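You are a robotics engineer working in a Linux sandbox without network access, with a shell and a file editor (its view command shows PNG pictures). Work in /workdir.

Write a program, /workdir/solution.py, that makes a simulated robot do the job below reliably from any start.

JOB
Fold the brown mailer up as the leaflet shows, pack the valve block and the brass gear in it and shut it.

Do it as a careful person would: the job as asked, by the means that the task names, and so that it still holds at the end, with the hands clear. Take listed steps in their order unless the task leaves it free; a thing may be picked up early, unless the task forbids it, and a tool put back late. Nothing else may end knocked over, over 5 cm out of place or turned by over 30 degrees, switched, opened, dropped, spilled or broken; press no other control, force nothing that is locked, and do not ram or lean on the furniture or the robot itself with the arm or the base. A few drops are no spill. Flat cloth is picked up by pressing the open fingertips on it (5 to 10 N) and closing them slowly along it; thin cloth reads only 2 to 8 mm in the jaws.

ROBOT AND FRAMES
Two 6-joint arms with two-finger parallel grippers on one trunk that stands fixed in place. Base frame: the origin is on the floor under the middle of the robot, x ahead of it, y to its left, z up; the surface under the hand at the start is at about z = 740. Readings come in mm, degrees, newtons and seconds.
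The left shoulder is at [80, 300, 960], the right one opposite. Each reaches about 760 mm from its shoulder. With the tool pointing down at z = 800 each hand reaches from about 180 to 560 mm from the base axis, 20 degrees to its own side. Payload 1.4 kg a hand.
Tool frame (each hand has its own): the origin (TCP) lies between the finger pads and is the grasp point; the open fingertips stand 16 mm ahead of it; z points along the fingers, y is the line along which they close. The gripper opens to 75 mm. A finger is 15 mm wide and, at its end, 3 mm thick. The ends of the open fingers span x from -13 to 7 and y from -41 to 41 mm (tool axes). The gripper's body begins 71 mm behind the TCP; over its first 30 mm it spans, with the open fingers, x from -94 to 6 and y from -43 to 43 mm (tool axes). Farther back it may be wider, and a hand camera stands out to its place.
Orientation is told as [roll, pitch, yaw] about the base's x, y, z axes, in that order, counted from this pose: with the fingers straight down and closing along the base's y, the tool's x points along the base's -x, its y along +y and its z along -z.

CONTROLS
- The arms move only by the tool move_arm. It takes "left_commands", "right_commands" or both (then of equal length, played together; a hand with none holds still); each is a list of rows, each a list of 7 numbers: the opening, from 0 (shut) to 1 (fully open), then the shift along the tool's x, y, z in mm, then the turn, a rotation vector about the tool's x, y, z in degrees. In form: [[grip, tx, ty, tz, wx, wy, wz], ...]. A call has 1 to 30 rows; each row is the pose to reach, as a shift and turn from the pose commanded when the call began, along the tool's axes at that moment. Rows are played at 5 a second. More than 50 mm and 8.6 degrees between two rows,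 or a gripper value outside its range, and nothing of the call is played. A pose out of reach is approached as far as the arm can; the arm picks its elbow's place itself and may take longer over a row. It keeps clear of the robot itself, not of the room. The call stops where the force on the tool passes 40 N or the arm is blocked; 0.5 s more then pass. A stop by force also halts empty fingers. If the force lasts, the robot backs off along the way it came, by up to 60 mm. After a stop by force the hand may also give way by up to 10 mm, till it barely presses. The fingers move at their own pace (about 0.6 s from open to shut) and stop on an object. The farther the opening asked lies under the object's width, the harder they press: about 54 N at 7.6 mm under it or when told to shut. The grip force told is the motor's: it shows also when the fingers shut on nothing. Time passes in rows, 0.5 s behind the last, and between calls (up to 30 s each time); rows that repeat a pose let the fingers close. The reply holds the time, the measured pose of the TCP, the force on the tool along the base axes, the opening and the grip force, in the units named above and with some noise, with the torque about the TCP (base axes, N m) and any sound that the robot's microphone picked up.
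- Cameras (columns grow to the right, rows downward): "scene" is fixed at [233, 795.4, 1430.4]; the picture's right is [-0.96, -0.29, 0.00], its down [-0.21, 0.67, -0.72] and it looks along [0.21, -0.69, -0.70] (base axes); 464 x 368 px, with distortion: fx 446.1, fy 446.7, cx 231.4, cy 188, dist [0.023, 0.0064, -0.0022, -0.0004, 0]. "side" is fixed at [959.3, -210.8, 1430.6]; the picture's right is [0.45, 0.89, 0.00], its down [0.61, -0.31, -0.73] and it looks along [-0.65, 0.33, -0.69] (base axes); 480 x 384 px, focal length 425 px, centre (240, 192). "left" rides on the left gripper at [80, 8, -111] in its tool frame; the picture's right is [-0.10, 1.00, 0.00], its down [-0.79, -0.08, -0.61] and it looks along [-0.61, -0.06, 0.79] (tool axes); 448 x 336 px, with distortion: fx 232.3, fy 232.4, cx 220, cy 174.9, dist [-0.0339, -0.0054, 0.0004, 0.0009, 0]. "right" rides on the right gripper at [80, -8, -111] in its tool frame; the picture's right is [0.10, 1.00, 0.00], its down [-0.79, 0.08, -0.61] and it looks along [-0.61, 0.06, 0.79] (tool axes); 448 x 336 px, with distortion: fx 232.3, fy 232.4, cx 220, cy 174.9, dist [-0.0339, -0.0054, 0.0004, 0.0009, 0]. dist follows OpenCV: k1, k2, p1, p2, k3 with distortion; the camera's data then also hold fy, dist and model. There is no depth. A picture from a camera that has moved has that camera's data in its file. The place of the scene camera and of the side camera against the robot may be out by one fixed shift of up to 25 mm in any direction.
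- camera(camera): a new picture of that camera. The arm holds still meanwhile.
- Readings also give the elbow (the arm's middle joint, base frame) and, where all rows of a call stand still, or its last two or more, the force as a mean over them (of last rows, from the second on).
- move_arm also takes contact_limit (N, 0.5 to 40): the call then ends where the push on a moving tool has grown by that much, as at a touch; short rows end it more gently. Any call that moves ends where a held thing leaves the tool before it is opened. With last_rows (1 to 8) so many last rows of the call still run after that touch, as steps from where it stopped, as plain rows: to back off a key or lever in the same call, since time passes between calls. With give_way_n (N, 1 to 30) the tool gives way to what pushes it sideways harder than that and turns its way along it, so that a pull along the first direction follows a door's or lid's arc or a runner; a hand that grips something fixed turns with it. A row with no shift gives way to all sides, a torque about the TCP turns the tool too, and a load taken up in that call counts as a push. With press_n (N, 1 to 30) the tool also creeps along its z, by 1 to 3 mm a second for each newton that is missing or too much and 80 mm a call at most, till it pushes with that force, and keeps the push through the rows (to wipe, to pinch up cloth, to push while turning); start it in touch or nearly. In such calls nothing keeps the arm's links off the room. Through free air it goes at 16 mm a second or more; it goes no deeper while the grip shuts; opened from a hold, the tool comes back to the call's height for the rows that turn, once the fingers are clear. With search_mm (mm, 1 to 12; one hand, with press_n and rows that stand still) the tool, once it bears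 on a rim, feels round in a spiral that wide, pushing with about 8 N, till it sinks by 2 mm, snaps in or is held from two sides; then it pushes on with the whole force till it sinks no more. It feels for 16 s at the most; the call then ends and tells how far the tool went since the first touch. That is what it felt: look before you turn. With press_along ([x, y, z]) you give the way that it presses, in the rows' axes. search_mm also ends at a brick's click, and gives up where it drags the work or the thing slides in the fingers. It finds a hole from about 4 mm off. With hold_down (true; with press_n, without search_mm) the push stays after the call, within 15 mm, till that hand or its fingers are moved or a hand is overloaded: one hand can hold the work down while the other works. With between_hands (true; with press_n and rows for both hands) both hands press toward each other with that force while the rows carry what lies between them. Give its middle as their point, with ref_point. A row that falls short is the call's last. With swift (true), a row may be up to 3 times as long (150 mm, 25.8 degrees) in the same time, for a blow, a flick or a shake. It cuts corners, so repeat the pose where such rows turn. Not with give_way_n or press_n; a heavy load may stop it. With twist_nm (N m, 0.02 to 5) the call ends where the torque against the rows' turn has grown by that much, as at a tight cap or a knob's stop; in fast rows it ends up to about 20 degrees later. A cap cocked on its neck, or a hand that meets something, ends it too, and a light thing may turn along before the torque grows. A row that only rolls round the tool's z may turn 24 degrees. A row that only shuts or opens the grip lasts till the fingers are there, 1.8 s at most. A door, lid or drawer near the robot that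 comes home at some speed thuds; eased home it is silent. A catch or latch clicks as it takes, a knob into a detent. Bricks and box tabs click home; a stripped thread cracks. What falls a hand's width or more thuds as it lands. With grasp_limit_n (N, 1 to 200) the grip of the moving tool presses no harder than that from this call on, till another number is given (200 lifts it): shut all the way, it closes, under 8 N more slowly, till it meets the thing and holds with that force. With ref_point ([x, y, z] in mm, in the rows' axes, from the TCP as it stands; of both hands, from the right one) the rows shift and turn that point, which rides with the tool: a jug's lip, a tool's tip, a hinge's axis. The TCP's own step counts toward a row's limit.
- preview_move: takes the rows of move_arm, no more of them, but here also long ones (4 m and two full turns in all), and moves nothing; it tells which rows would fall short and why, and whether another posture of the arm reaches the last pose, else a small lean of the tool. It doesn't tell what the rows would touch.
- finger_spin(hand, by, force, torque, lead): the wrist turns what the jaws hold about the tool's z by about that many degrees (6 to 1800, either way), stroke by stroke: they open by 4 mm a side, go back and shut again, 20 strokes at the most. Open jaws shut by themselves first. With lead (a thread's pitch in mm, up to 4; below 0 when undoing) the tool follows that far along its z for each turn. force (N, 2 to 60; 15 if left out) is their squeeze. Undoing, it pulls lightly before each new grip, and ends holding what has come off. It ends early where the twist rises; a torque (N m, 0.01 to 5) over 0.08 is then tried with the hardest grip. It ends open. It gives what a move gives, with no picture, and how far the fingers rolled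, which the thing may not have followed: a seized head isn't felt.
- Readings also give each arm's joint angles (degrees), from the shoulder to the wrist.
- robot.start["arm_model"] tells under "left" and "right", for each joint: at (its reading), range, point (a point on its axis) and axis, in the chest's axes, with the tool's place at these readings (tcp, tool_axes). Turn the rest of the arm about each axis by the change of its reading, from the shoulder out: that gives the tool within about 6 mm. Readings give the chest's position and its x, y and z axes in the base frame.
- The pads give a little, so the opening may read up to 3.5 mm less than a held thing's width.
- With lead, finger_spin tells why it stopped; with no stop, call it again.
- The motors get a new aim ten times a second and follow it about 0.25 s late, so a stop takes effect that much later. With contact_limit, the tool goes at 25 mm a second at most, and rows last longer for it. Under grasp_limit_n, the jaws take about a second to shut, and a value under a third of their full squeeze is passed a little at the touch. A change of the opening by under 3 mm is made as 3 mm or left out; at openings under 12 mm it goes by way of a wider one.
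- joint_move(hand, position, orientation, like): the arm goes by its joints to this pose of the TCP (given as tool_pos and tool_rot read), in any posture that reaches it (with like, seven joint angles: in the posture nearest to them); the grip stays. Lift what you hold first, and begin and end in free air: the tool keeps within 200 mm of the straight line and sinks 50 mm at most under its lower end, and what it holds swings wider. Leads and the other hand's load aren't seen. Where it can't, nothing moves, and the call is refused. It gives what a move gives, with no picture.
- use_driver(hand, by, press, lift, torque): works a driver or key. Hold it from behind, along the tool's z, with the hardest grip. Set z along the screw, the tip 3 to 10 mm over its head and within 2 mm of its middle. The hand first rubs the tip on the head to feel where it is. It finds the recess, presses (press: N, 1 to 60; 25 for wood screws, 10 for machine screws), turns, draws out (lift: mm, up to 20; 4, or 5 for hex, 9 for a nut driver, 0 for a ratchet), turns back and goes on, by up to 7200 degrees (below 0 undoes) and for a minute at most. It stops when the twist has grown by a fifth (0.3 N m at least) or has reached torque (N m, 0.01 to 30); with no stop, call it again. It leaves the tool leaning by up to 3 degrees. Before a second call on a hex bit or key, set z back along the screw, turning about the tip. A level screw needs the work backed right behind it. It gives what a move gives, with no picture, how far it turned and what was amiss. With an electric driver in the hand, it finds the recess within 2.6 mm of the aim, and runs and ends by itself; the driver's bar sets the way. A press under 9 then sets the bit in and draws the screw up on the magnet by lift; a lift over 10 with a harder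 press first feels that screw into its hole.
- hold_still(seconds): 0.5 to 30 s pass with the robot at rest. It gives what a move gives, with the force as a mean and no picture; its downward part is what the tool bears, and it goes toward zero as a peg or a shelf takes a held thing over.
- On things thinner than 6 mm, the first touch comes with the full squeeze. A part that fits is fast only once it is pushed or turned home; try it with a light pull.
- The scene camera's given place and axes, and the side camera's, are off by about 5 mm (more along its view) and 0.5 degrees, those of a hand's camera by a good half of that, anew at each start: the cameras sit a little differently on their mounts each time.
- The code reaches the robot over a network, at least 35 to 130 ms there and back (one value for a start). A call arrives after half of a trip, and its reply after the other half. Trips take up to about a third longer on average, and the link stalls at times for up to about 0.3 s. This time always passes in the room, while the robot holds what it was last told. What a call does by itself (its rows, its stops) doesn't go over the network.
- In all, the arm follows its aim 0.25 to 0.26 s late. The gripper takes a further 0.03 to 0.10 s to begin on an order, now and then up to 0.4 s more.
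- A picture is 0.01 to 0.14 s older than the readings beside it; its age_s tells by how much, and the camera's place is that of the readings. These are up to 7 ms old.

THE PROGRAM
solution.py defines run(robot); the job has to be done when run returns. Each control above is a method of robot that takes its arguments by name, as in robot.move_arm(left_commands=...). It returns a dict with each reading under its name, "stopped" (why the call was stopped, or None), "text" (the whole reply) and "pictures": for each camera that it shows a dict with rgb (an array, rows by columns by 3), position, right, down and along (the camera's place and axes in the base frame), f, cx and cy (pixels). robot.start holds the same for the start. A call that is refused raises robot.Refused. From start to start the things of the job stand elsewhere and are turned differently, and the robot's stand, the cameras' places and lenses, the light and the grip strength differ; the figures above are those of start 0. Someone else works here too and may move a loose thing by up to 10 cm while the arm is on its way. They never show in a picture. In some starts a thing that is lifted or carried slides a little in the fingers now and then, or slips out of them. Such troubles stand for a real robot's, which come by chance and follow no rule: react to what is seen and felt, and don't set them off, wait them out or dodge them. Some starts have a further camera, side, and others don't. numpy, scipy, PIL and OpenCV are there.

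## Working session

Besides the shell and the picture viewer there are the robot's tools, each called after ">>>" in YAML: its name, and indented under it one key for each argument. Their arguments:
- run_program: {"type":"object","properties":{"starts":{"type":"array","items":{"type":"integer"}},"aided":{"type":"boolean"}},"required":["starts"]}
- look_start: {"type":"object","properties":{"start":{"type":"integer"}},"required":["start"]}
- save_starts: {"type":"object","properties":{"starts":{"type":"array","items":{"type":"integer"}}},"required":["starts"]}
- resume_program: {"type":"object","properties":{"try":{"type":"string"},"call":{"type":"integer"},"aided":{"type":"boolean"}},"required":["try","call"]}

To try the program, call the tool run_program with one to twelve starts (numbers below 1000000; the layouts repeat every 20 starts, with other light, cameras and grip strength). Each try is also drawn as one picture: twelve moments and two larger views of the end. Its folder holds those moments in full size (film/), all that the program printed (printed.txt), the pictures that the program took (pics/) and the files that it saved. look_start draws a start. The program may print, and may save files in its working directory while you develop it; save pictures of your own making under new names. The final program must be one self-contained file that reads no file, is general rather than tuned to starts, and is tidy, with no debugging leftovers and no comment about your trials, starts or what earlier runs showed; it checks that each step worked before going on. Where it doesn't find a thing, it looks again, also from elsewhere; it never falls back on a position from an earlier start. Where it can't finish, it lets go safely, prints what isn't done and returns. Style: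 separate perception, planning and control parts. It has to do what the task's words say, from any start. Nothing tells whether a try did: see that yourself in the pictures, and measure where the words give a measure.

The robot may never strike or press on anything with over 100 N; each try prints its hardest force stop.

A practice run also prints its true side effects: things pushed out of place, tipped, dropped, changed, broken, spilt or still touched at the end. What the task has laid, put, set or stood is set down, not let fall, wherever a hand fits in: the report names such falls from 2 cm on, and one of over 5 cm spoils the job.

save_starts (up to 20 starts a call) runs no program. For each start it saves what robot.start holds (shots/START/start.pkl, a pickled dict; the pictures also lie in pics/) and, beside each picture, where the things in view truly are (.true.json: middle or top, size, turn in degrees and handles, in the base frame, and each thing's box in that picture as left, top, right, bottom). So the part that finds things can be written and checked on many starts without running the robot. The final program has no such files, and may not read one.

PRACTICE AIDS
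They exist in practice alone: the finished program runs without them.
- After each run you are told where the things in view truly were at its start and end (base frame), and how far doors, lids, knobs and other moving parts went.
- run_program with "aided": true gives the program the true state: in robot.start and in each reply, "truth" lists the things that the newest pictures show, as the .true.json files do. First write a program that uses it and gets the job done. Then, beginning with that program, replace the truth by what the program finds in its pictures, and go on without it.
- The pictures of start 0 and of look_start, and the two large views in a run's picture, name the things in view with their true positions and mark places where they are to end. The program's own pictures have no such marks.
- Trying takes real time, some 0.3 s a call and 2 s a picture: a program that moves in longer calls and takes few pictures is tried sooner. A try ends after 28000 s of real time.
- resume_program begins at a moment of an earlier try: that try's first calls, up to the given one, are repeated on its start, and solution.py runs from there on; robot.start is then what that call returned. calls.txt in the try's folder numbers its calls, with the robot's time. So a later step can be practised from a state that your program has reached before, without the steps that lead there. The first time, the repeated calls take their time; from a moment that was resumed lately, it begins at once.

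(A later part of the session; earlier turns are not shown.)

>>> run_program:
  starts: [19,12,18,4,3,0,9,2]
  aided: true

```text
start 19: the program ran to its end; ended at 1156 s after 536 calls; force stops 0; side effects: none; picture: runs/100_start19/film.png
truly, at the start (base frame, mm): brown mailer middle [403.0, 180.0, 741.0], turned -122.0 degrees; valve block middle [593.0, 418.0, 748.0], turned -155.0 degrees; brown mailer inside top [407.0, 178.0, 743.0], turned -122.0 degrees; brass gear middle [548.0, -106.0, 748.0], turned -42.0 degrees; brown mailer front wall middle [329.0, 227.0, 741.0], turned to 0.0 degrees (shut 90.0, open 0.0); brown mailer left front ear middle [393.0, 328.0, 741.0], turned to -0.0 degrees (shut 90.0, open 0.0); brown mailer right front ear middle [266.0, 124.0, 741.0], turned to -0.0 degrees (shut 90.0, open 0.0); brown mailer left outer wall middle [472.0, 291.0, 741.0], turned to -0.0 degrees (shut 90.0, open 0.0); brown mailer left wall top middle [490.0, 321.0, 741.0], turned to 0.0 degrees (shut 90.0, open 0.0); brown mailer right outer wall middle [335.0, 70.0, 741.0], turned to -0.0 degrees (shut 90.0, open 0.0); brown mailer left inner wall middle [508.0, 350.0, 741.0], turned to 0.0 degrees (shut 90.0, open 0.0); brown mailer right wall top middle [316.0, 40.0, 741.0], turned to 0.0 degrees (shut 90.0, open 0.0); brown mailer back wall middle [478.0, 134.0, 741.0], turned to -0.0 degrees (shut 90.0, open 0.0); brown mailer left back ear middle [540.0, 237.0, 741.0], turned to 0.0 degrees (shut 90.0, open 0.0); brown mailer right inner wall middle [298.0, 11.0, 741.0], turned to 0.0 degrees (shut 90.0, open 0.0); brown mailer right back ear middle [414.0, 33.0, 741.0], turned to 0.0 degrees (shut 90.0, open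 0.0)
truly, at the end (base frame, mm): brown mailer middle [367.0, -4.0, 741.0], turned -88.0 degrees; valve block middle [364.0, 31.0, 751.0], turned -177.0 degrees; brown mailer inside top [371.0, -4.0, 743.0], turned -88.0 degrees; brass gear middle [364.0, -37.0, 751.0], turned -70.0 degrees; brown mailer right wall top middle [370.0, -99.0, 805.0], turned to 84.7 degrees (shut 90.0, open 0.0); brown mailer left wall top middle [363.0, 91.0, 805.0], turned to 89.6 degrees (shut 90.0, open 0.0); brown mailer right front ear middle [338.0, -100.0, 772.0], turned to 89.5 degrees (shut 90.0, open 0.0); brown mailer right outer wall middle [370.0, -102.0, 773.0], turned to 89.6 degrees (shut 90.0, open 0.0); brown mailer right inner wall middle [370.0, -95.0, 774.0], turned to 94.6 degrees (shut 90.0, open 0.0); brown mailer left outer wall middle [363.0, 94.0, 773.0], turned to 89.6 degrees (shut 90.0, open 0.0); brown mailer left front ear middle [331.0, 90.0, 772.0], turned to 89.5 degrees (shut 90.0, open 0.0); brown mailer right lid wing middle [371.0, -91.0, 779.0], turned to 89.8 degrees (shut 90.0, open 0.0); brown mailer left inner wall middle [363.0, 87.0, 774.0], turned to 89.8 degrees (shut 90.0, open 0.0); brown mailer left lid wing middle [364.0, 83.0, 779.0], turned to 89.0 degrees (shut 90.0, open 0.0); brown mailer right back ear middle [401.0, -98.0, 771.0], turned to 89.5 degrees (shut 90.0, open 0.0); brown mailer left back ear middle [394.0, 92.0, 771.0], turned to 89.5 degrees (shut 90.0, open 0.0)
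truly, parts that move: brown mailer front wall turns from 90 (shut) to 0 (open) degrees: 0 at the start, 0 to 157.7 on the way, 89.2 at the end; brown mailer left front ear turns from 90 (shut) to 0 (open) degrees: -0 at the start, -66 to 172 on the way, 89.5 at the end; brown mailer right front ear turns from 90 (shut) to 0 (open) degrees: -0 at the start, -66 to 172 on the way, 89.5 at the end; brown mailer left outer wall turns from 90 (shut) to 0 (open) degrees: -0 at the start, -4.8 to 90.4 on the way, 89.6 at the end; brown mailer left wall top turns from 90 (shut) to 0 (open) degrees: 0 at the start, 0 to 96.6 on the way, 89.6 at the end; brown mailer right outer wall turns from 90 (shut) to 0 (open) degrees: -0 at the start, -0 to 90.4 on the way, 89.6 at the end; brown mailer left inner wall turns from 90 (shut) to 0 (open) degrees: 0 at the start, 0 to 107.3 on the way, 89.8 at the end; brown mailer right wall top turns from 90 (shut) to 0 (open) degrees: 0 at the start, 0 to 97.1 on the way, 84.7 at the end
raising the front wall: there is no room for the hand
366.6 -4.0 y2.0 t0 L=91? T=88? rr=85 ri=95

start 12: the program ran to its end; ended at 1212 s after 577 calls; force stops 0; side effects: none; picture: runs/100_start12/film.png
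truly, at the start (base frame, mm): brown mailer middle [424.0, 66.0, 741.0], turned -86.0 degrees; valve block middle [588.0, 263.0, 748.0], turned 150.0 degrees; brown mailer inside top [428.0, 67.0, 743.0], turned -86.0 degrees; brass gear middle [579.0, -185.0, 748.0], turned -55.0 degrees; brown mailer left inner wall middle [411.0, 265.0, 741.0], turned to 0.0 degrees (shut 90.0, open 0.0); brown mailer left wall top middle [414.0, 231.0, 741.0], turned to 0.0 degrees (shut 90.0, open 0.0); brown mailer right inner wall middle [438.0, -132.0, 741.0], turned to 0.0 degrees (shut 90.0, open 0.0); brown mailer left front ear middle [330.0, 180.0, 741.0], turned to -0.0 degrees (shut 90.0, open 0.0); brown mailer left outer wall middle [416.0, 196.0, 741.0], turned to -0.0 degrees (shut 90.0, open 0.0)
truly, at the end (base frame, mm): brown mailer middle [367.0, 2.0, 741.0], turned -88.0 degrees; valve block middle [367.0, 38.0, 751.0], turned -178.0 degrees; brown mailer inside top [371.0, 2.0, 743.0], turned -88.0 degrees; brass gear middle [364.0, -30.0, 751.0], turned -84.0 degrees; brown mailer left wall top middle [364.0, 97.0, 805.0], turned to 89.3 degrees (shut 90.0, open 0.0); brown mailer right wall top middle [371.0, -93.0, 804.0], turned to 90.8 degrees (shut 90.0, open 0.0); brown mailer left front ear middle [332.0, 96.0, 772.0], turned to 89.5 degrees (shut 90.0, open 0.0); brown mailer left outer wall middle [364.0, 100.0, 773.0], turned to 89.6 degrees (shut 90.0, open 0.0); brown mailer right front ear middle [339.0, -94.0, 772.0], turned to 89.5 degrees (shut 90.0, open 0.0); brown mailer right outer wall middle [371.0, -97.0, 773.0], turned to 89.6 degrees (shut 90.0, open 0.0); brown mailer left inner wall middle [364.0, 93.0, 774.0], turned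 to 90.0 degrees (shut 90.0, open 0.0); brown mailer left lid wing middle [365.0, 89.0, 779.0], turned to 89.1 degrees (shut 90.0, open 0.0); brown mailer right lid wing middle [371.0, -86.0, 779.0], turned to 89.0 degrees (shut 90.0, open 0.0); brown mailer right inner wall middle [371.0, -90.0, 773.0], turned to 88.6 degrees (shut 90.0, open 0.0); brown mailer left back ear middle [395.0, 98.0, 771.0], turned to 89.5 degrees (shut 90.0, open 0.0); brown mailer right back ear middle [402.0, -92.0, 771.0], turned to 89.5 degrees (shut 90.0, open 0.0)
truly, parts that move: brown mailer left inner wall turns from 90 (shut) to 0 (open) degrees: 0 at the start, 0 to 107.3 on the way, 90 at the end; brown mailer left wall top turns from 90 (shut) to 0 (open) degrees: 0 at the start, 0 to 98.4 on the way, 89.3 at the end; brown mailer right inner wall turns from 90 (shut) to 0 (open) degrees: 0 at the start, -0.4 to 107.5 on the way, 88.6 at the end; brown mailer left front ear turns from 90 (shut) to 0 (open) degrees: -0 at the start, -67.5 to 172 on the way, 89.5 at the end; brown mailer left outer wall turns from 90 (shut) to 0 (open) degrees: -0 at the start, -4.8 to 90.4 on the way, 89.6 at the end; brown mailer left back ear turns from 90 (shut) to 0 (open) degrees: 0 at the start, 0 to 156.9 on the way, 89.5 at the end; brown mailer front wall turns from 90 (shut) to 0 (open) degrees: 0 at the start, 0 to 158.1 on the way, 89.2 at the end; brown mailer right wall top turns from 90 (shut) to 0 (open) degrees: 0 at the start, -0.5 to 97 on the way, 90.8 at the end
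367.4 1.8 y2.0 t0 L=91? T=88?

start 18: the program ran to its end; ended at 1196 s after 560 calls; force stops 1, the hardest at 40 N; side effects: none; picture: runs/100_start18/film.png
truly, at the start (base frame, mm): brown mailer middle [430.0, 82.0, 741.0], turned -82.0 degrees; valve block middle [481.0, 479.0, 748.0], turned -95.0 degrees; brown mailer inside top [434.0, 83.0, 743.0], turned -82.0 degrees; brass gear middle [488.0, -265.0, 748.0], turned -96.0 degrees; brown mailer left wall top middle [408.0, 246.0, 741.0], turned to 0.0 degrees (shut 90.0, open 0.0); brown mailer left inner wall middle [403.0, 280.0, 741.0], turned to 0.0 degrees (shut 90.0, open 0.0); brown mailer left outer wall middle [413.0, 211.0, 741.0], turned to -0.0 degrees (shut 90.0, open 0.0); brown mailer left front ear middle [328.0, 189.0, 741.0], turned to -0.0 degrees (shut 90.0, open 0.0); brown mailer left back ear middle [500.0, 213.0, 741.0], turned to 0.0 degrees (shut 90.0, open 0.0); brown mailer right front ear middle [360.0, -48.0, 741.0], turned to -0.0 degrees (shut 90.0, open 0.0); brown mailer front wall middle [343.0, 70.0, 741.0], turned to 0.0 degrees (shut 90.0, open 0.0); brown mailer back wall middle [517.0, 94.0, 741.0], turned to -0.0 degrees (shut 90.0, open 0.0); brown mailer right outer wall middle [448.0, -47.0, 741.0], turned to -0.0 degrees (shut 90.0, open 0.0); brown mailer left lid wing middle [588.0, 215.0, 741.0], turned to 0.0 degrees (shut 90.0, open 0.0); brown mailer right wall top middle [452.0, -81.0, 741.0], turned to 0.0 degrees (shut 90.0, open 0.0); brown mailer right inner wall middle [457.0, -115.0, 741.0], turned to 0.0 degrees (shut 90.0, open 0.0)
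truly, at the end (base frame, mm): brown mailer middle [362.0, -4.0, 741.0], turned -88.0 degrees; valve block middle [361.0, 31.0, 751.0], turned -178.0 degrees; brown mailer inside top [366.0, -4.0, 743.0], turned -88.0 degrees; brass gear middle [359.0, -36.0, 751.0], turned -118.0 degrees; brown mailer right wall top middle [365.0, -99.0, 805.0], turned to 85.5 degrees (shut 90.0, open 0.0); brown mailer left wall top middle [359.0, 91.0, 805.0], turned to 88.8 degrees (shut 90.0, open 0.0); brown mailer right front ear middle [333.0, -100.0, 772.0], turned to 89.5 degrees (shut 90.0, open 0.0); brown mailer right outer wall middle [365.0, -103.0, 773.0], turned to 89.6 degrees (shut 90.0, open 0.0); brown mailer right inner wall middle [365.0, -95.0, 774.0], turned to 93.8 degrees (shut 90.0, open 0.0); brown mailer right lid wing middle [366.0, -91.0, 779.0], turned to 89.7 degrees (shut 90.0, open 0.0); brown mailer left outer wall middle [359.0, 94.0, 773.0], turned to 89.6 degrees (shut 90.0, open 0.0); brown mailer left front ear middle [328.0, 90.0, 772.0], turned to 89.5 degrees (shut 90.0, open 0.0); brown mailer left inner wall middle [360.0, 87.0, 774.0], turned to 90.5 degrees (shut 90.0, open 0.0); brown mailer left lid wing middle [361.0, 83.0, 779.0], turned to 89.1 degrees (shut 90.0, open 0.0); brown mailer right back ear middle [396.0, -98.0, 771.0], turned to 89.5 degrees (shut 90.0, open 0.0); brown mailer left back ear middle [390.0, 92.0, 771.0], turned to 89.5 degrees (shut 90.0, open 0.0)
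truly, parts that move: brown mailer left wall top turns from 90 (shut) to 0 (open) degrees: 0 at the start, 0 to 93.2 on the way, 88.8 at the end; brown mailer left inner wall turns from 90 (shut) to 0 (open) degrees: 0 at the start, 0 to 107.3 on the way, 90.5 at the end; brown mailer left outer wall turns from 90 (shut) to 0 (open) degrees: -0 at the start, -5.4 to 90.4 on the way, 89.6 at the end; brown mailer left front ear turns from 90 (shut) to 0 (open) degrees: -0 at the start, -71.6 to 172 on the way, 89.5 at the end; brown mailer left back ear turns from 90 (shut) to 0 (open) degrees: 0 at the start, 0 to 156.8 on the way, 89.5 at the end; brown mailer right front ear turns from 90 (shut) to 0 (open) degrees: -0 at the start, -71.6 to 172 on the way, 89.5 at the end; brown mailer front wall turns from 90 (shut) to 0 (open) degrees: 0 at the start, 0 to 159.4 on the way, 89.2 at the end; brown mailer back wall turns from 90 (shut) to 0 (open) degrees: -0 at the start, -0 to 91.3 on the way, 91.2 at the end
raising the front wall: there is no room for the hand
locking the left side: stopped in row 2 (left hand): the force on the tool passed its limit at 40 N (the readings are from after the stop); the commanded pose is now the measured one
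packing the brass gear: the brass gear has been moved
362.2 -4.2 y1.7 t0 L=91? T=88? rr=86 ri=94

start 4: the program ran to its end; ended at 1191 s after 564 calls; force stops 0; side effects: none; picture: runs/100_start4/film.png
truly, at the start (base frame, mm): brown mailer middle [257.0, 134.0, 741.0], turned -85.0 degrees; valve block middle [409.0, 345.0, 748.0], turned -142.0 degrees; brown mailer inside top [261.0, 134.0, 743.0], turned -85.0 degrees; brass gear middle [310.0, -195.0, 748.0], turned 54.0 degrees; brown mailer right outer wall middle [268.0, 4.0, 741.0], turned to -0.0 degrees (shut 90.0, open 0.0); brown mailer right wall top middle [271.0, -30.0, 741.0], turned to 0.0 degrees (shut 90.0, open 0.0); brown mailer right inner wall middle [274.0, -64.0, 741.0], turned to 0.0 degrees (shut 90.0, open 0.0); brown mailer right back ear middle [354.0, 22.0, 741.0], turned to 0.0 degrees (shut 90.0, open 0.0); brown mailer right front ear middle [181.0, 7.0, 741.0], turned to -0.0 degrees (shut 90.0, open 0.0); brown mailer left inner wall middle [240.0, 332.0, 741.0], turned to 0.0 degrees (shut 90.0, open 0.0); brown mailer left wall top middle [243.0, 298.0, 741.0], turned to 0.0 degrees (shut 90.0, open 0.0); brown mailer left outer wall middle [246.0, 263.0, 741.0], turned to -0.0 degrees (shut 90.0, open 0.0); brown mailer left back ear middle [333.0, 261.0, 741.0], turned to 0.0 degrees (shut 90.0, open 0.0); brown mailer back wall middle [345.0, 141.0, 741.0], turned to -0.0 degrees (shut 90.0, open 0.0); brown mailer front wall middle [170.0, 126.0, 741.0], turned to 0.0 degrees (shut 90.0, open 0.0); brown mailer right lid wing middle [441.0, 39.0, 741.0], turned to 0.0 degrees (shut 90.0, open 0.0)
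truly, at the end (base frame, mm): brown mailer middle [370.0, -6.0, 741.0], turned -86.0 degrees; valve block middle [369.0, 27.0, 751.0], turned -176.0 degrees; brass gear middle [369.0, -39.0, 751.0], turned -17.0 degrees; brown mailer right wall top middle [376.0, -101.0, 805.0], turned to 81.0 degrees (shut 90.0, open 0.0); brown mailer left wall top middle [364.0, 89.0, 805.0], turned to 89.3 degrees (shut 90.0, open 0.0); brown mailer right front ear middle [345.0, -103.0, 772.0], turned to 89.5 degrees (shut 90.0, open 0.0); brown mailer right outer wall middle [377.0, -104.0, 773.0], turned to 89.6 degrees (shut 90.0, open 0.0); brown mailer right inner wall middle [376.0, -97.0, 775.0], turned to 98.3 degrees (shut 90.0, open 0.0); brown mailer right lid wing middle [377.0, -93.0, 779.0], turned to 89.3 degrees (shut 90.0, open 0.0); brown mailer left outer wall middle [364.0, 92.0, 773.0], turned to 89.6 degrees (shut 90.0, open 0.0); brown mailer left inner wall middle [364.0, 85.0, 774.0], turned to 90.0 degrees (shut 90.0, open 0.0); brown mailer left lid wing middle [365.0, 81.0, 779.0], turned to 89.5 degrees (shut 90.0, open 0.0); brown mailer right back ear middle [407.0, -99.0, 771.0], turned to 89.5 degrees (shut 90.0, open 0.0); brown mailer left back ear middle [394.0, 91.0, 771.0], turned to 89.5 degrees (shut 90.0, open 0.0); brown mailer lid middle [370.0, -6.0, 802.0], turned to 91.2 degrees (shut 90.0, open 0.0); brown mailer front wall middle [313.0, -10.0, 773.0], turned to 89.2 degrees (shut 90.0, open 0.0)
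truly, parts that move: brown mailer right outer wall turns from 90 (shut) to 0 (open) degrees: -0 at the start, -0 to 90.4 on the way, 89.6 at the end; brown mailer right wall top turns from 90 (shut) to 0 (open) degrees: 0 at the start, 0 to 96.1 on the way, 81 at the end; brown mailer right inner wall turns from 90 (shut) to 0 (open) degrees: 0 at the start, 0 to 107.6 on the way, 98.3 at the end; brown mailer right back ear turns from 90 (shut) to 0 (open) degrees: 0 at the start, -1.2 to 169.7 on the way, 89.5 at the end; brown mailer right front ear turns from 90 (shut) to 0 (open) degrees: -0 at the start, -70.1 to 172 on the way, 89.5 at the end; brown mailer left inner wall turns from 90 (shut) to 0 (open) degrees: 0 at the start, 0 to 107.3 on the way, 90 at the end; brown mailer left wall top turns from 90 (shut) to 0 (open) degrees: 0 at the start, 0 to 97.5 on the way, 89.3 at the end; brown mailer left outer wall turns from 90 (shut) to 0 (open) degrees: -0 at the start, -0 to 90.4 on the way, 89.6 at the end
370.2 -6.0 y3.9 t0 L=91 T=88? rr=81 ri=98

start 3: the program ran to its end; ended at 1243 s after 592 calls; force stops 0; side effects: none; picture: runs/100_start3/film.png
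truly, at the start (base frame, mm): brown mailer middle [256.0, 134.0, 741.0], turned -90.0 degrees; valve block middle [368.0, 377.0, 748.0], turned -47.0 degrees; brown mailer inside top [260.0, 134.0, 743.0], turned -90.0 degrees; brass gear middle [369.0, -213.0, 748.0], turned -121.0 degrees; brown mailer right wall top middle [257.0, -30.0, 741.0], turned to 0.0 degrees (shut 90.0, open 0.0); brown mailer right inner wall middle [257.0, -65.0, 741.0], turned to 0.0 degrees (shut 90.0, open 0.0); brown mailer right outer wall middle [257.0, 4.0, 741.0], turned to -0.0 degrees (shut 90.0, open 0.0); brown mailer right back ear middle [344.0, 15.0, 741.0], turned to 0.0 degrees (shut 90.0, open 0.0); brown mailer right front ear middle [170.0, 14.0, 741.0], turned to -0.0 degrees (shut 90.0, open 0.0); brown mailer right lid wing middle [432.0, 25.0, 741.0], turned to 0.0 degrees (shut 90.0, open 0.0); brown mailer left back ear middle [343.0, 255.0, 741.0], turned to 0.0 degrees (shut 90.0, open 0.0); brown mailer left outer wall middle [256.0, 264.0, 741.0], turned to -0.0 degrees (shut 90.0, open 0.0); brown mailer back wall middle [345.0, 135.0, 741.0], turned to -0.0 degrees (shut 90.0, open 0.0); brown mailer left wall top middle [256.0, 299.0, 741.0], turned to 0.0 degrees (shut 90.0, open 0.0); brown mailer front wall middle [169.0, 134.0, 741.0], turned to 0.0 degrees (shut 90.0, open 0.0); brown mailer left inner wall middle [256.0, 334.0, 741.0], turned to 0.0 degrees (shut 90.0, open 0.0)
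truly, at the end (base frame, mm): brown mailer middle [373.0, -5.0, 741.0], turned -87.0 degrees; valve block middle [373.0, 28.0, 751.0], turned 3.0 degrees; brown mailer inside top [377.0, -5.0, 743.0], turned -87.0 degrees; brass gear middle [375.0, -37.0, 751.0], turned -177.0 degrees; brown mailer right wall top middle [378.0, -100.0, 805.0], turned to 84.1 degrees (shut 90.0, open 0.0); brown mailer left wall top middle [368.0, 90.0, 805.0], turned to 89.9 degrees (shut 90.0, open 0.0); brown mailer right outer wall middle [378.0, -104.0, 773.0], turned to 89.6 degrees (shut 90.0, open 0.0); brown mailer left outer wall middle [368.0, 93.0, 773.0], turned to 89.6 degrees (shut 90.0, open 0.0); brown mailer right inner wall middle [378.0, -96.0, 774.0], turned to 95.2 degrees (shut 90.0, open 0.0); brown mailer right lid wing middle [378.0, -92.0, 779.0], turned to 89.5 degrees (shut 90.0, open 0.0); brown mailer left inner wall middle [368.0, 86.0, 774.0], turned to 89.5 degrees (shut 90.0, open 0.0); brown mailer left lid wing middle [369.0, 82.0, 779.0], turned to 89.1 degrees (shut 90.0, open 0.0); brown mailer left back ear middle [398.0, 91.0, 771.0], turned to 89.5 degrees (shut 90.0, open 0.0); brown mailer right back ear middle [409.0, -99.0, 771.0], turned to 89.5 degrees (shut 90.0, open 0.0); brown mailer lid middle [373.0, -5.0, 802.0], turned to 91.2 degrees (shut 90.0, open 0.0); brown mailer front wall middle [316.0, -8.0, 773.0], turned to 89.2 degrees (shut 90.0, open 0.0)
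truly, parts that move: brown mailer right wall top turns from 90 (shut) to 0 (open) degrees: 0 at the start, 0 to 97.9 on the way, 84.1 at the end; brown mailer right inner wall turns from 90 (shut) to 0 (open) degrees: 0 at the start, 0 to 102.4 on the way, 95.2 at the end; brown mailer right outer wall turns from 90 (shut) to 0 (open) degrees: -0 at the start, -0 to 90.4 on the way, 89.6 at the end; brown mailer right back ear turns from 90 (shut) to 0 (open) degrees: 0 at the start, -0.9 to 167.7 on the way, 89.5 at the end; brown mailer right front ear turns from 90 (shut) to 0 (open) degrees: -0 at the start, -68.9 to 172 on the way, 89.5 at the end; brown mailer right lid wing turns from 90 (shut) to 0 (open) degrees: 0 at the start, -0.5 to 172 on the way, 89.5 at the end; brown mailer left back ear turns from 90 (shut) to 0 (open) degrees: 0 at the start, 0 to 160.6 on the way, 89.5 at the end; brown mailer left outer wall turns from 90 (shut) to 0 (open) degrees: -0 at the start, -0 to 90.4 on the way, 89.6 at the end
372.8 -5.0 y3.0 t0 L=91 T=88? rr=84 ri=95

start 0: the program ran to its end; ended at 1174 s after 545 calls; force stops 0; side effects: none; picture: runs/100_start0/film.png
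truly, at the start (base frame, mm): brown mailer middle [344.0, 93.0, 741.0], turned -69.0 degrees; valve block middle [412.0, 461.0, 748.0], turned -143.0 degrees; brown mailer inside top [348.0, 95.0, 743.0], turned -69.0 degrees; brass gear middle [374.0, -187.0, 748.0], turned -106.0 degrees; brown mailer right front ear middle [306.0, -50.0, 741.0], turned to -0.0 degrees (shut 90.0, open 0.0); brown mailer left inner wall middle [273.0, 279.0, 741.0], turned to 0.0 degrees (shut 90.0, open 0.0); brown mailer left wall top middle [285.0, 247.0, 741.0], turned to 0.0 degrees (shut 90.0, open 0.0); brown mailer left back ear middle [382.0, 236.0, 741.0], turned to 0.0 degrees (shut 90.0, open 0.0); brown mailer front wall middle [262.0, 62.0, 741.0], turned to 0.0 degrees (shut 90.0, open 0.0); brown mailer left outer wall middle [297.0, 215.0, 741.0], turned to -0.0 degrees (shut 90.0, open 0.0); brown mailer right outer wall middle [391.0, -28.0, 741.0], turned to -0.0 degrees (shut 90.0, open 0.0); brown mailer right wall top middle [403.0, -61.0, 741.0], turned to 0.0 degrees (shut 90.0, open 0.0); brown mailer left lid wing middle [468.0, 259.0, 741.0], turned to 0.0 degrees (shut 90.0, open 0.0); brown mailer right inner wall middle [416.0, -93.0, 741.0], turned to 0.0 degrees (shut 90.0, open 0.0); brown mailer left front ear middle [220.0, 174.0, 741.0], turned to -0.0 degrees (shut 90.0, open 0.0); brown mailer right back ear middle [468.0, 13.0, 741.0], turned to 0.0 degrees (shut 90.0, open 0.0)
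truly, at the end (base frame, mm): brown mailer middle [370.0, -2.0, 741.0], turned -86.0 degrees; valve block middle [369.0, 32.0, 751.0], turned -176.0 degrees; brown mailer inside top [374.0, -2.0, 743.0], turned -86.0 degrees; brass gear middle [371.0, -33.0, 751.0], turned -145.0 degrees; brown mailer left wall top middle [364.0, 93.0, 805.0], turned to 89.6 degrees (shut 90.0, open 0.0); brown mailer right wall top middle [377.0, -97.0, 805.0], turned to 83.9 degrees (shut 90.0, open 0.0); brown mailer right front ear middle [345.0, -99.0, 772.0], turned to 89.5 degrees (shut 90.0, open 0.0); brown mailer left outer wall middle [364.0, 97.0, 773.0], turned to 89.6 degrees (shut 90.0, open 0.0); brown mailer left front ear middle [332.0, 91.0, 772.0], turned to 89.5 degrees (shut 90.0, open 0.0); brown mailer right outer wall middle [377.0, -100.0, 773.0], turned to 89.6 degrees (shut 90.0, open 0.0); brown mailer left inner wall middle [364.0, 89.0, 774.0], turned to 89.7 degrees (shut 90.0, open 0.0); brown mailer left lid wing middle [366.0, 85.0, 779.0], turned to 89.1 degrees (shut 90.0, open 0.0); brown mailer right inner wall middle [376.0, -93.0, 774.0], turned to 95.4 degrees (shut 90.0, open 0.0); brown mailer right lid wing middle [377.0, -89.0, 779.0], turned to 89.5 degrees (shut 90.0, open 0.0); brown mailer left back ear middle [395.0, 95.0, 771.0], turned to 89.5 degrees (shut 90.0, open 0.0); brown mailer right back ear middle [407.0, -95.0, 771.0], turned to 89.5 degrees (shut 90.0, open 0.0)
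truly, parts that move: brown mailer right front ear turns from 90 (shut) to 0 (open) degrees: -0 at the start, -68 to 172 on the way, 89.5 at the end; brown mailer left inner wall turns from 90 (shut) to 0 (open) degrees: 0 at the start, 0 to 105.4 on the way, 89.7 at the end; brown mailer left wall top turns from 90 (shut) to 0 (open) degrees: 0 at the start, 0 to 94.7 on the way, 89.6 at the end; brown mailer left back ear turns from 90 (shut) to 0 (open) degrees: 0 at the start, 0 to 158.2 on the way, 89.5 at the end; brown mailer front wall turns from 90 (shut) to 0 (open) degrees: 0 at the start, 0 to 158.5 on the way, 89.2 at the end; brown mailer left outer wall turns from 90 (shut) to 0 (open) degrees: -0 at the start, -4.4 to 90.4 on the way, 89.6 at the end; brown mailer right outer wall turns from 90 (shut) to 0 (open) degrees: -0 at the start, -0 to 90.4 on the way, 89.6 at the end; brown mailer right wall top turns from 90 (shut) to 0 (open) degrees: 0 at the start, 0 to 98.3 on the way, 83.9 at the end
raising the front wall: left hand out of reach, approached as far as the arm can: row 9 (row 9: the arm would meet the other arm; short by 6.0 mm and 1.0 degrees)
370.4 -1.8 y3.7 t0 L=91? T=88? rr=84 ri=95

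start 9: the program ran to its end; ended at 1341 s after 621 calls; force stops 0; side effects: none; picture: runs/100_start9/film.png
truly, at the start (base frame, mm): brown mailer middle [295.0, -116.0, 741.0], turned -63.0 degrees; valve block middle [427.0, 144.0, 748.0], turned 48.0 degrees; brown mailer inside top [298.0, -114.0, 743.0], turned -63.0 degrees; brass gear middle [444.0, -345.0, 748.0], turned 71.0 degrees; brown mailer left back ear middle [318.0, 30.0, 741.0], turned to 0.0 degrees (shut 90.0, open 0.0); brown mailer left outer wall middle [236.0, 1.0, 741.0], turned to -0.0 degrees (shut 90.0, open 0.0); brown mailer left wall top middle [221.0, 32.0, 741.0], turned to 0.0 degrees (shut 90.0, open 0.0); brown mailer left inner wall middle [205.0, 62.0, 741.0], turned to 0.0 degrees (shut 90.0, open 0.0); brown mailer right front ear middle [271.0, -262.0, 741.0], turned to -0.0 degrees (shut 90.0, open 0.0); brown mailer right outer wall middle [353.0, -232.0, 741.0], turned to -0.0 degrees (shut 90.0, open 0.0); brown mailer right wall top middle [369.0, -263.0, 741.0], turned to 0.0 degrees (shut 90.0, open 0.0); brown mailer right inner wall middle [384.0, -294.0, 741.0], turned to 0.0 degrees (shut 90.0, open 0.0); brown mailer left lid wing middle [401.0, 61.0, 741.0], turned to 0.0 degrees (shut 90.0, open 0.0); brown mailer left front ear middle [163.0, -47.0, 741.0], turned to -0.0 degrees (shut 90.0, open 0.0); brown mailer back wall middle [373.0, -76.0, 741.0], turned to -0.0 degrees (shut 90.0, open 0.0); brown mailer front wall middle [216.0, -155.0, 741.0], turned to 0.0 degrees (shut 90.0, open 0.0)
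truly, at the end (base frame, mm): brown mailer middle [380.0, -6.0, 741.0], turned -91.0 degrees; valve block middle [378.0, 31.0, 751.0], turned -2.0 degrees; brown mailer inside top [384.0, -6.0, 743.0], turned -91.0 degrees; brass gear middle [377.0, -36.0, 751.0], turned 41.0 degrees; brown mailer right wall top middle [379.0, -101.0, 805.0], turned to 83.7 degrees (shut 90.0, open 0.0); brown mailer left wall top middle [381.0, 90.0, 805.0], turned to 87.1 degrees (shut 90.0, open 0.0); brown mailer right outer wall middle [378.0, -104.0, 773.0], turned to 89.6 degrees (shut 90.0, open 0.0); brown mailer right inner wall middle [379.0, -97.0, 774.0], turned to 95.7 degrees (shut 90.0, open 0.0); brown mailer right lid wing middle [379.0, -93.0, 779.0], turned to 89.4 degrees (shut 90.0, open 0.0); brown mailer left front ear middle [350.0, 90.0, 772.0], turned to 89.5 degrees (shut 90.0, open 0.0); brown mailer left outer wall middle [381.0, 93.0, 773.0], turned to 89.6 degrees (shut 90.0, open 0.0); brown mailer left inner wall middle [381.0, 86.0, 774.0], turned to 92.3 degrees (shut 90.0, open 0.0); brown mailer left lid wing middle [382.0, 82.0, 779.0], turned to 89.1 degrees (shut 90.0, open 0.0); brown mailer left back ear middle [412.0, 89.0, 771.0], turned to 89.5 degrees (shut 90.0, open 0.0); brown mailer lid middle [380.0, -6.0, 802.0], turned to 91.1 degrees (shut 90.0, open 0.0); brown mailer front wall middle [323.0, -5.0, 773.0], turned to 89.2 degrees (shut 90.0, open 0.0)
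truly, parts that move: brown mailer left back ear turns from 90 (shut) to 0 (open) degrees: 0 at the start, 0 to 156.8 on the way, 89.5 at the end; brown mailer left outer wall turns from 90 (shut) to 0 (open) degrees: -0 at the start, -4.5 to 90.4 on the way, 89.6 at the end; brown mailer left wall top turns from 90 (shut) to 0 (open) degrees: 0 at the start, 0 to 96.5 on the way, 87.1 at the end; brown mailer left inner wall turns from 90 (shut) to 0 (open) degrees: 0 at the start, 0 to 107.6 on the way, 92.3 at the end; brown mailer right front ear turns from 90 (shut) to 0 (open) degrees: -0 at the start, -65.1 to 172 on the way, 89.5 at the end; brown mailer right outer wall turns from 90 (shut) to 0 (open) degrees: -0 at the start, -0 to 90.4 on the way, 89.6 at the end; brown mailer right wall top turns from 90 (shut) to 0 (open) degrees: 0 at the start, 0 to 97 on the way, 83.7 at the end; brown mailer right inner wall turns from 90 (shut) to 0 (open) degrees: 0 at the start, 0 to 107.4 on the way, 95.7 at the end
379.6 -5.6 y-0.8 t0 L=91 T=88? rr=84 ri=96

start 2: the program ran to its end; ended at 1202 s after 544 calls; force stops 0; side effects: none; picture: runs/100_start2/film.png
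truly, at the start (base frame, mm): brown mailer middle [318.0, -28.0, 741.0], turned -102.0 degrees; valve block middle [434.0, 268.0, 748.0], turned 17.0 degrees; brown mailer inside top [322.0, -29.0, 743.0], turned -102.0 degrees; brass gear middle [431.0, -402.0, 748.0], turned 163.0 degrees; brown mailer left outer wall middle [344.0, 100.0, 741.0], turned to -0.0 degrees (shut 90.0, open 0.0); brown mailer left wall top middle [351.0, 134.0, 741.0], turned to 0.0 degrees (shut 90.0, open 0.0); brown mailer left front ear middle [257.0, 107.0, 741.0], turned to -0.0 degrees (shut 90.0, open 0.0); brown mailer left inner wall middle [358.0, 167.0, 741.0], turned to 0.0 degrees (shut 90.0, open 0.0); brown mailer left back ear middle [427.0, 72.0, 741.0], turned to 0.0 degrees (shut 90.0, open 0.0); brown mailer right outer wall middle [292.0, -155.0, 741.0], turned to -0.0 degrees (shut 90.0, open 0.0); brown mailer right wall top middle [285.0, -189.0, 741.0], turned to 0.0 degrees (shut 90.0, open 0.0); brown mailer front wall middle [232.0, -10.0, 741.0], turned to 0.0 degrees (shut 90.0, open 0.0); brown mailer right inner wall middle [278.0, -223.0, 741.0], turned to 0.0 degrees (shut 90.0, open 0.0); brown mailer right back ear middle [379.0, -163.0, 741.0], turned to 0.0 degrees (shut 90.0, open 0.0); brown mailer right front ear middle [209.0, -128.0, 741.0], turned to -0.0 degrees (shut 90.0, open 0.0); brown mailer back wall middle [404.0, -46.0, 741.0], turned to -0.0 degrees (shut 90.0, open 0.0)
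truly, at the end (base frame, mm): brown mailer middle [364.0, 1.0, 741.0], turned -86.0 degrees; valve block middle [361.0, 32.0, 751.0], turned 4.0 degrees; brown mailer inside top [368.0, 1.0, 743.0], turned -86.0 degrees; brown mailer left wall top middle [356.0, 96.0, 805.0], turned to 88.0 degrees (shut 90.0, open 0.0); brown mailer right wall top middle [371.0, -94.0, 805.0], turned to 83.3 degrees (shut 90.0, open 0.0); brown mailer left outer wall middle [356.0, 99.0, 773.0], turned to 89.6 degrees (shut 90.0, open 0.0); brown mailer left front ear middle [325.0, 93.0, 772.0], turned to 89.5 degrees (shut 90.0, open 0.0); brown mailer left inner wall middle [357.0, 92.0, 774.0], turned to 91.4 degrees (shut 90.0, open 0.0); brown mailer right outer wall middle [372.0, -97.0, 773.0], turned to 89.6 degrees (shut 90.0, open 0.0); brown mailer left lid wing middle [358.0, 87.0, 779.0], turned to 92.9 degrees (shut 90.0, open 0.0); brown mailer left back ear middle [387.0, 98.0, 771.0], turned to 89.5 degrees (shut 90.0, open 0.0); brown mailer right inner wall middle [371.0, -90.0, 774.0], turned to 96.0 degrees (shut 90.0, open 0.0); brown mailer right lid wing middle [372.0, -85.0, 779.0], turned to 90.8 degrees (shut 90.0, open 0.0); brown mailer right back ear middle [402.0, -91.0, 771.0], turned to 89.5 degrees (shut 90.0, open 0.0); brown mailer lid middle [364.0, 1.0, 802.0], turned to 91.2 degrees (shut 90.0, open 0.0); brown mailer front wall middle [307.0, -4.0, 773.0], turned to 89.2 degrees (shut 90.0, open 0.0)
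truly, parts that move: brown mailer left outer wall turns from 90 (shut) to 0 (open) degrees: -0 at the start, -4.7 to 90.4 on the way, 89.6 at the end; brown mailer left wall top turns from 90 (shut) to 0 (open) degrees: 0 at the start, 0 to 98.1 on the way, 88 at the end; brown mailer left front ear turns from 90 (shut) to 0 (open) degrees: -0 at the start, -70.5 to 172 on the way, 89.5 at the end; brown mailer left inner wall turns from 90 (shut) to 0 (open) degrees: 0 at the start, 0 to 107.3 on the way, 91.4 at the end; brown mailer left back ear turns from 90 (shut) to 0 (open) degrees: 0 at the start, 0 to 159.5 on the way, 89.5 at the end; brown mailer right outer wall turns from 90 (shut) to 0 (open) degrees: -0 at the start, -0 to 90.4 on the way, 89.6 at the end; brown mailer right wall top turns from 90 (shut) to 0 (open) degrees: 0 at the start, 0 to 97.8 on the way, 83.3 at the end; brown mailer front wall turns from 90 (shut) to 0 (open) degrees: 0 at the start, 0 to 159 on the way, 89.2 at the end
raising the front wall: there is no room for the hand
364.0 1.0 y4.5 t0 L=91 T=88? lw=93 rr=83 ri=96
```

```bash
cd /workdir && for d in runs/100_start*; do echo -n "${d##*start}: "; sed -n "/=== 9 /,/=== 99 /p" $d/log.txt | grep SEE | sed 's/|.*//' | grep -o "rr=[-0-9]*" | tr '\n' ' '; echo; done; for d in runs/091_start*; do echo -n "${d##*start}: "; tail -1 $d/printed.txt; done
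```

```text
0: rr=84 rr=84 rr=84 rr=84 rr=84 rr=84 rr=84 rr=84 
12: rr=3 
18: rr=86 rr=86 rr=86 rr=86 rr=86 rr=86 rr=86 rr=86 rr=86 
19: rr=85 rr=85 rr=85 rr=85 rr=85 rr=85 rr=85 rr=85 
2: rr=8 rr=83 rr=83 rr=83 rr=83 rr=83 rr=83 rr=83 rr=83 
3: rr=84 rr=84 rr=84 rr=84 rr=84 rr=84 rr=84 rr=84 
4: rr=10 rr=81 rr=81 rr=81 rr=81 rr=81 rr=81 rr=81 rr=81 rr=81 
9: rr=84 rr=84 rr=84 rr=84 rr=84 rr=84 rr=84 rr=84 rr=84 rr=84 
0: 369.0 0.2 y5.3 t0 L=91? T=88?
1: 370.0 -3.8 y2.9 t0 L=91? T=88?
13: 376.2 -11.4 y-0.6 t0 L=91 T=88?
14: 370.4 -4.8 y5.0 t0 L=91 T=88?
16: 380.0 0.0 y3.0 t0 L=91 T=88? lr=85 li=94
19: 374.8 -7.2 y-1.1 t0 L=91? T=88? rr=84 ri=95
2: 359.2 -8.0 y3.0 t0 L=91 T=88?
3: 388.2 -12.4 y-6.7 t0 F=92? B=56? L=-13? lfe=86 lbe=65 lo=12 lr=67 li=49 lw=30 rfe=72 rbe=84
4: 309.9 6.7 y-2.9 t0 
6: 368.4 -2.2 y4.4 t0 L=91? T=88?
8: 357.6 0.0 y4.3 t0 L=91? T=88?
9: 375.4 -2.6 y3.3 t0 L=91 T=88?
```

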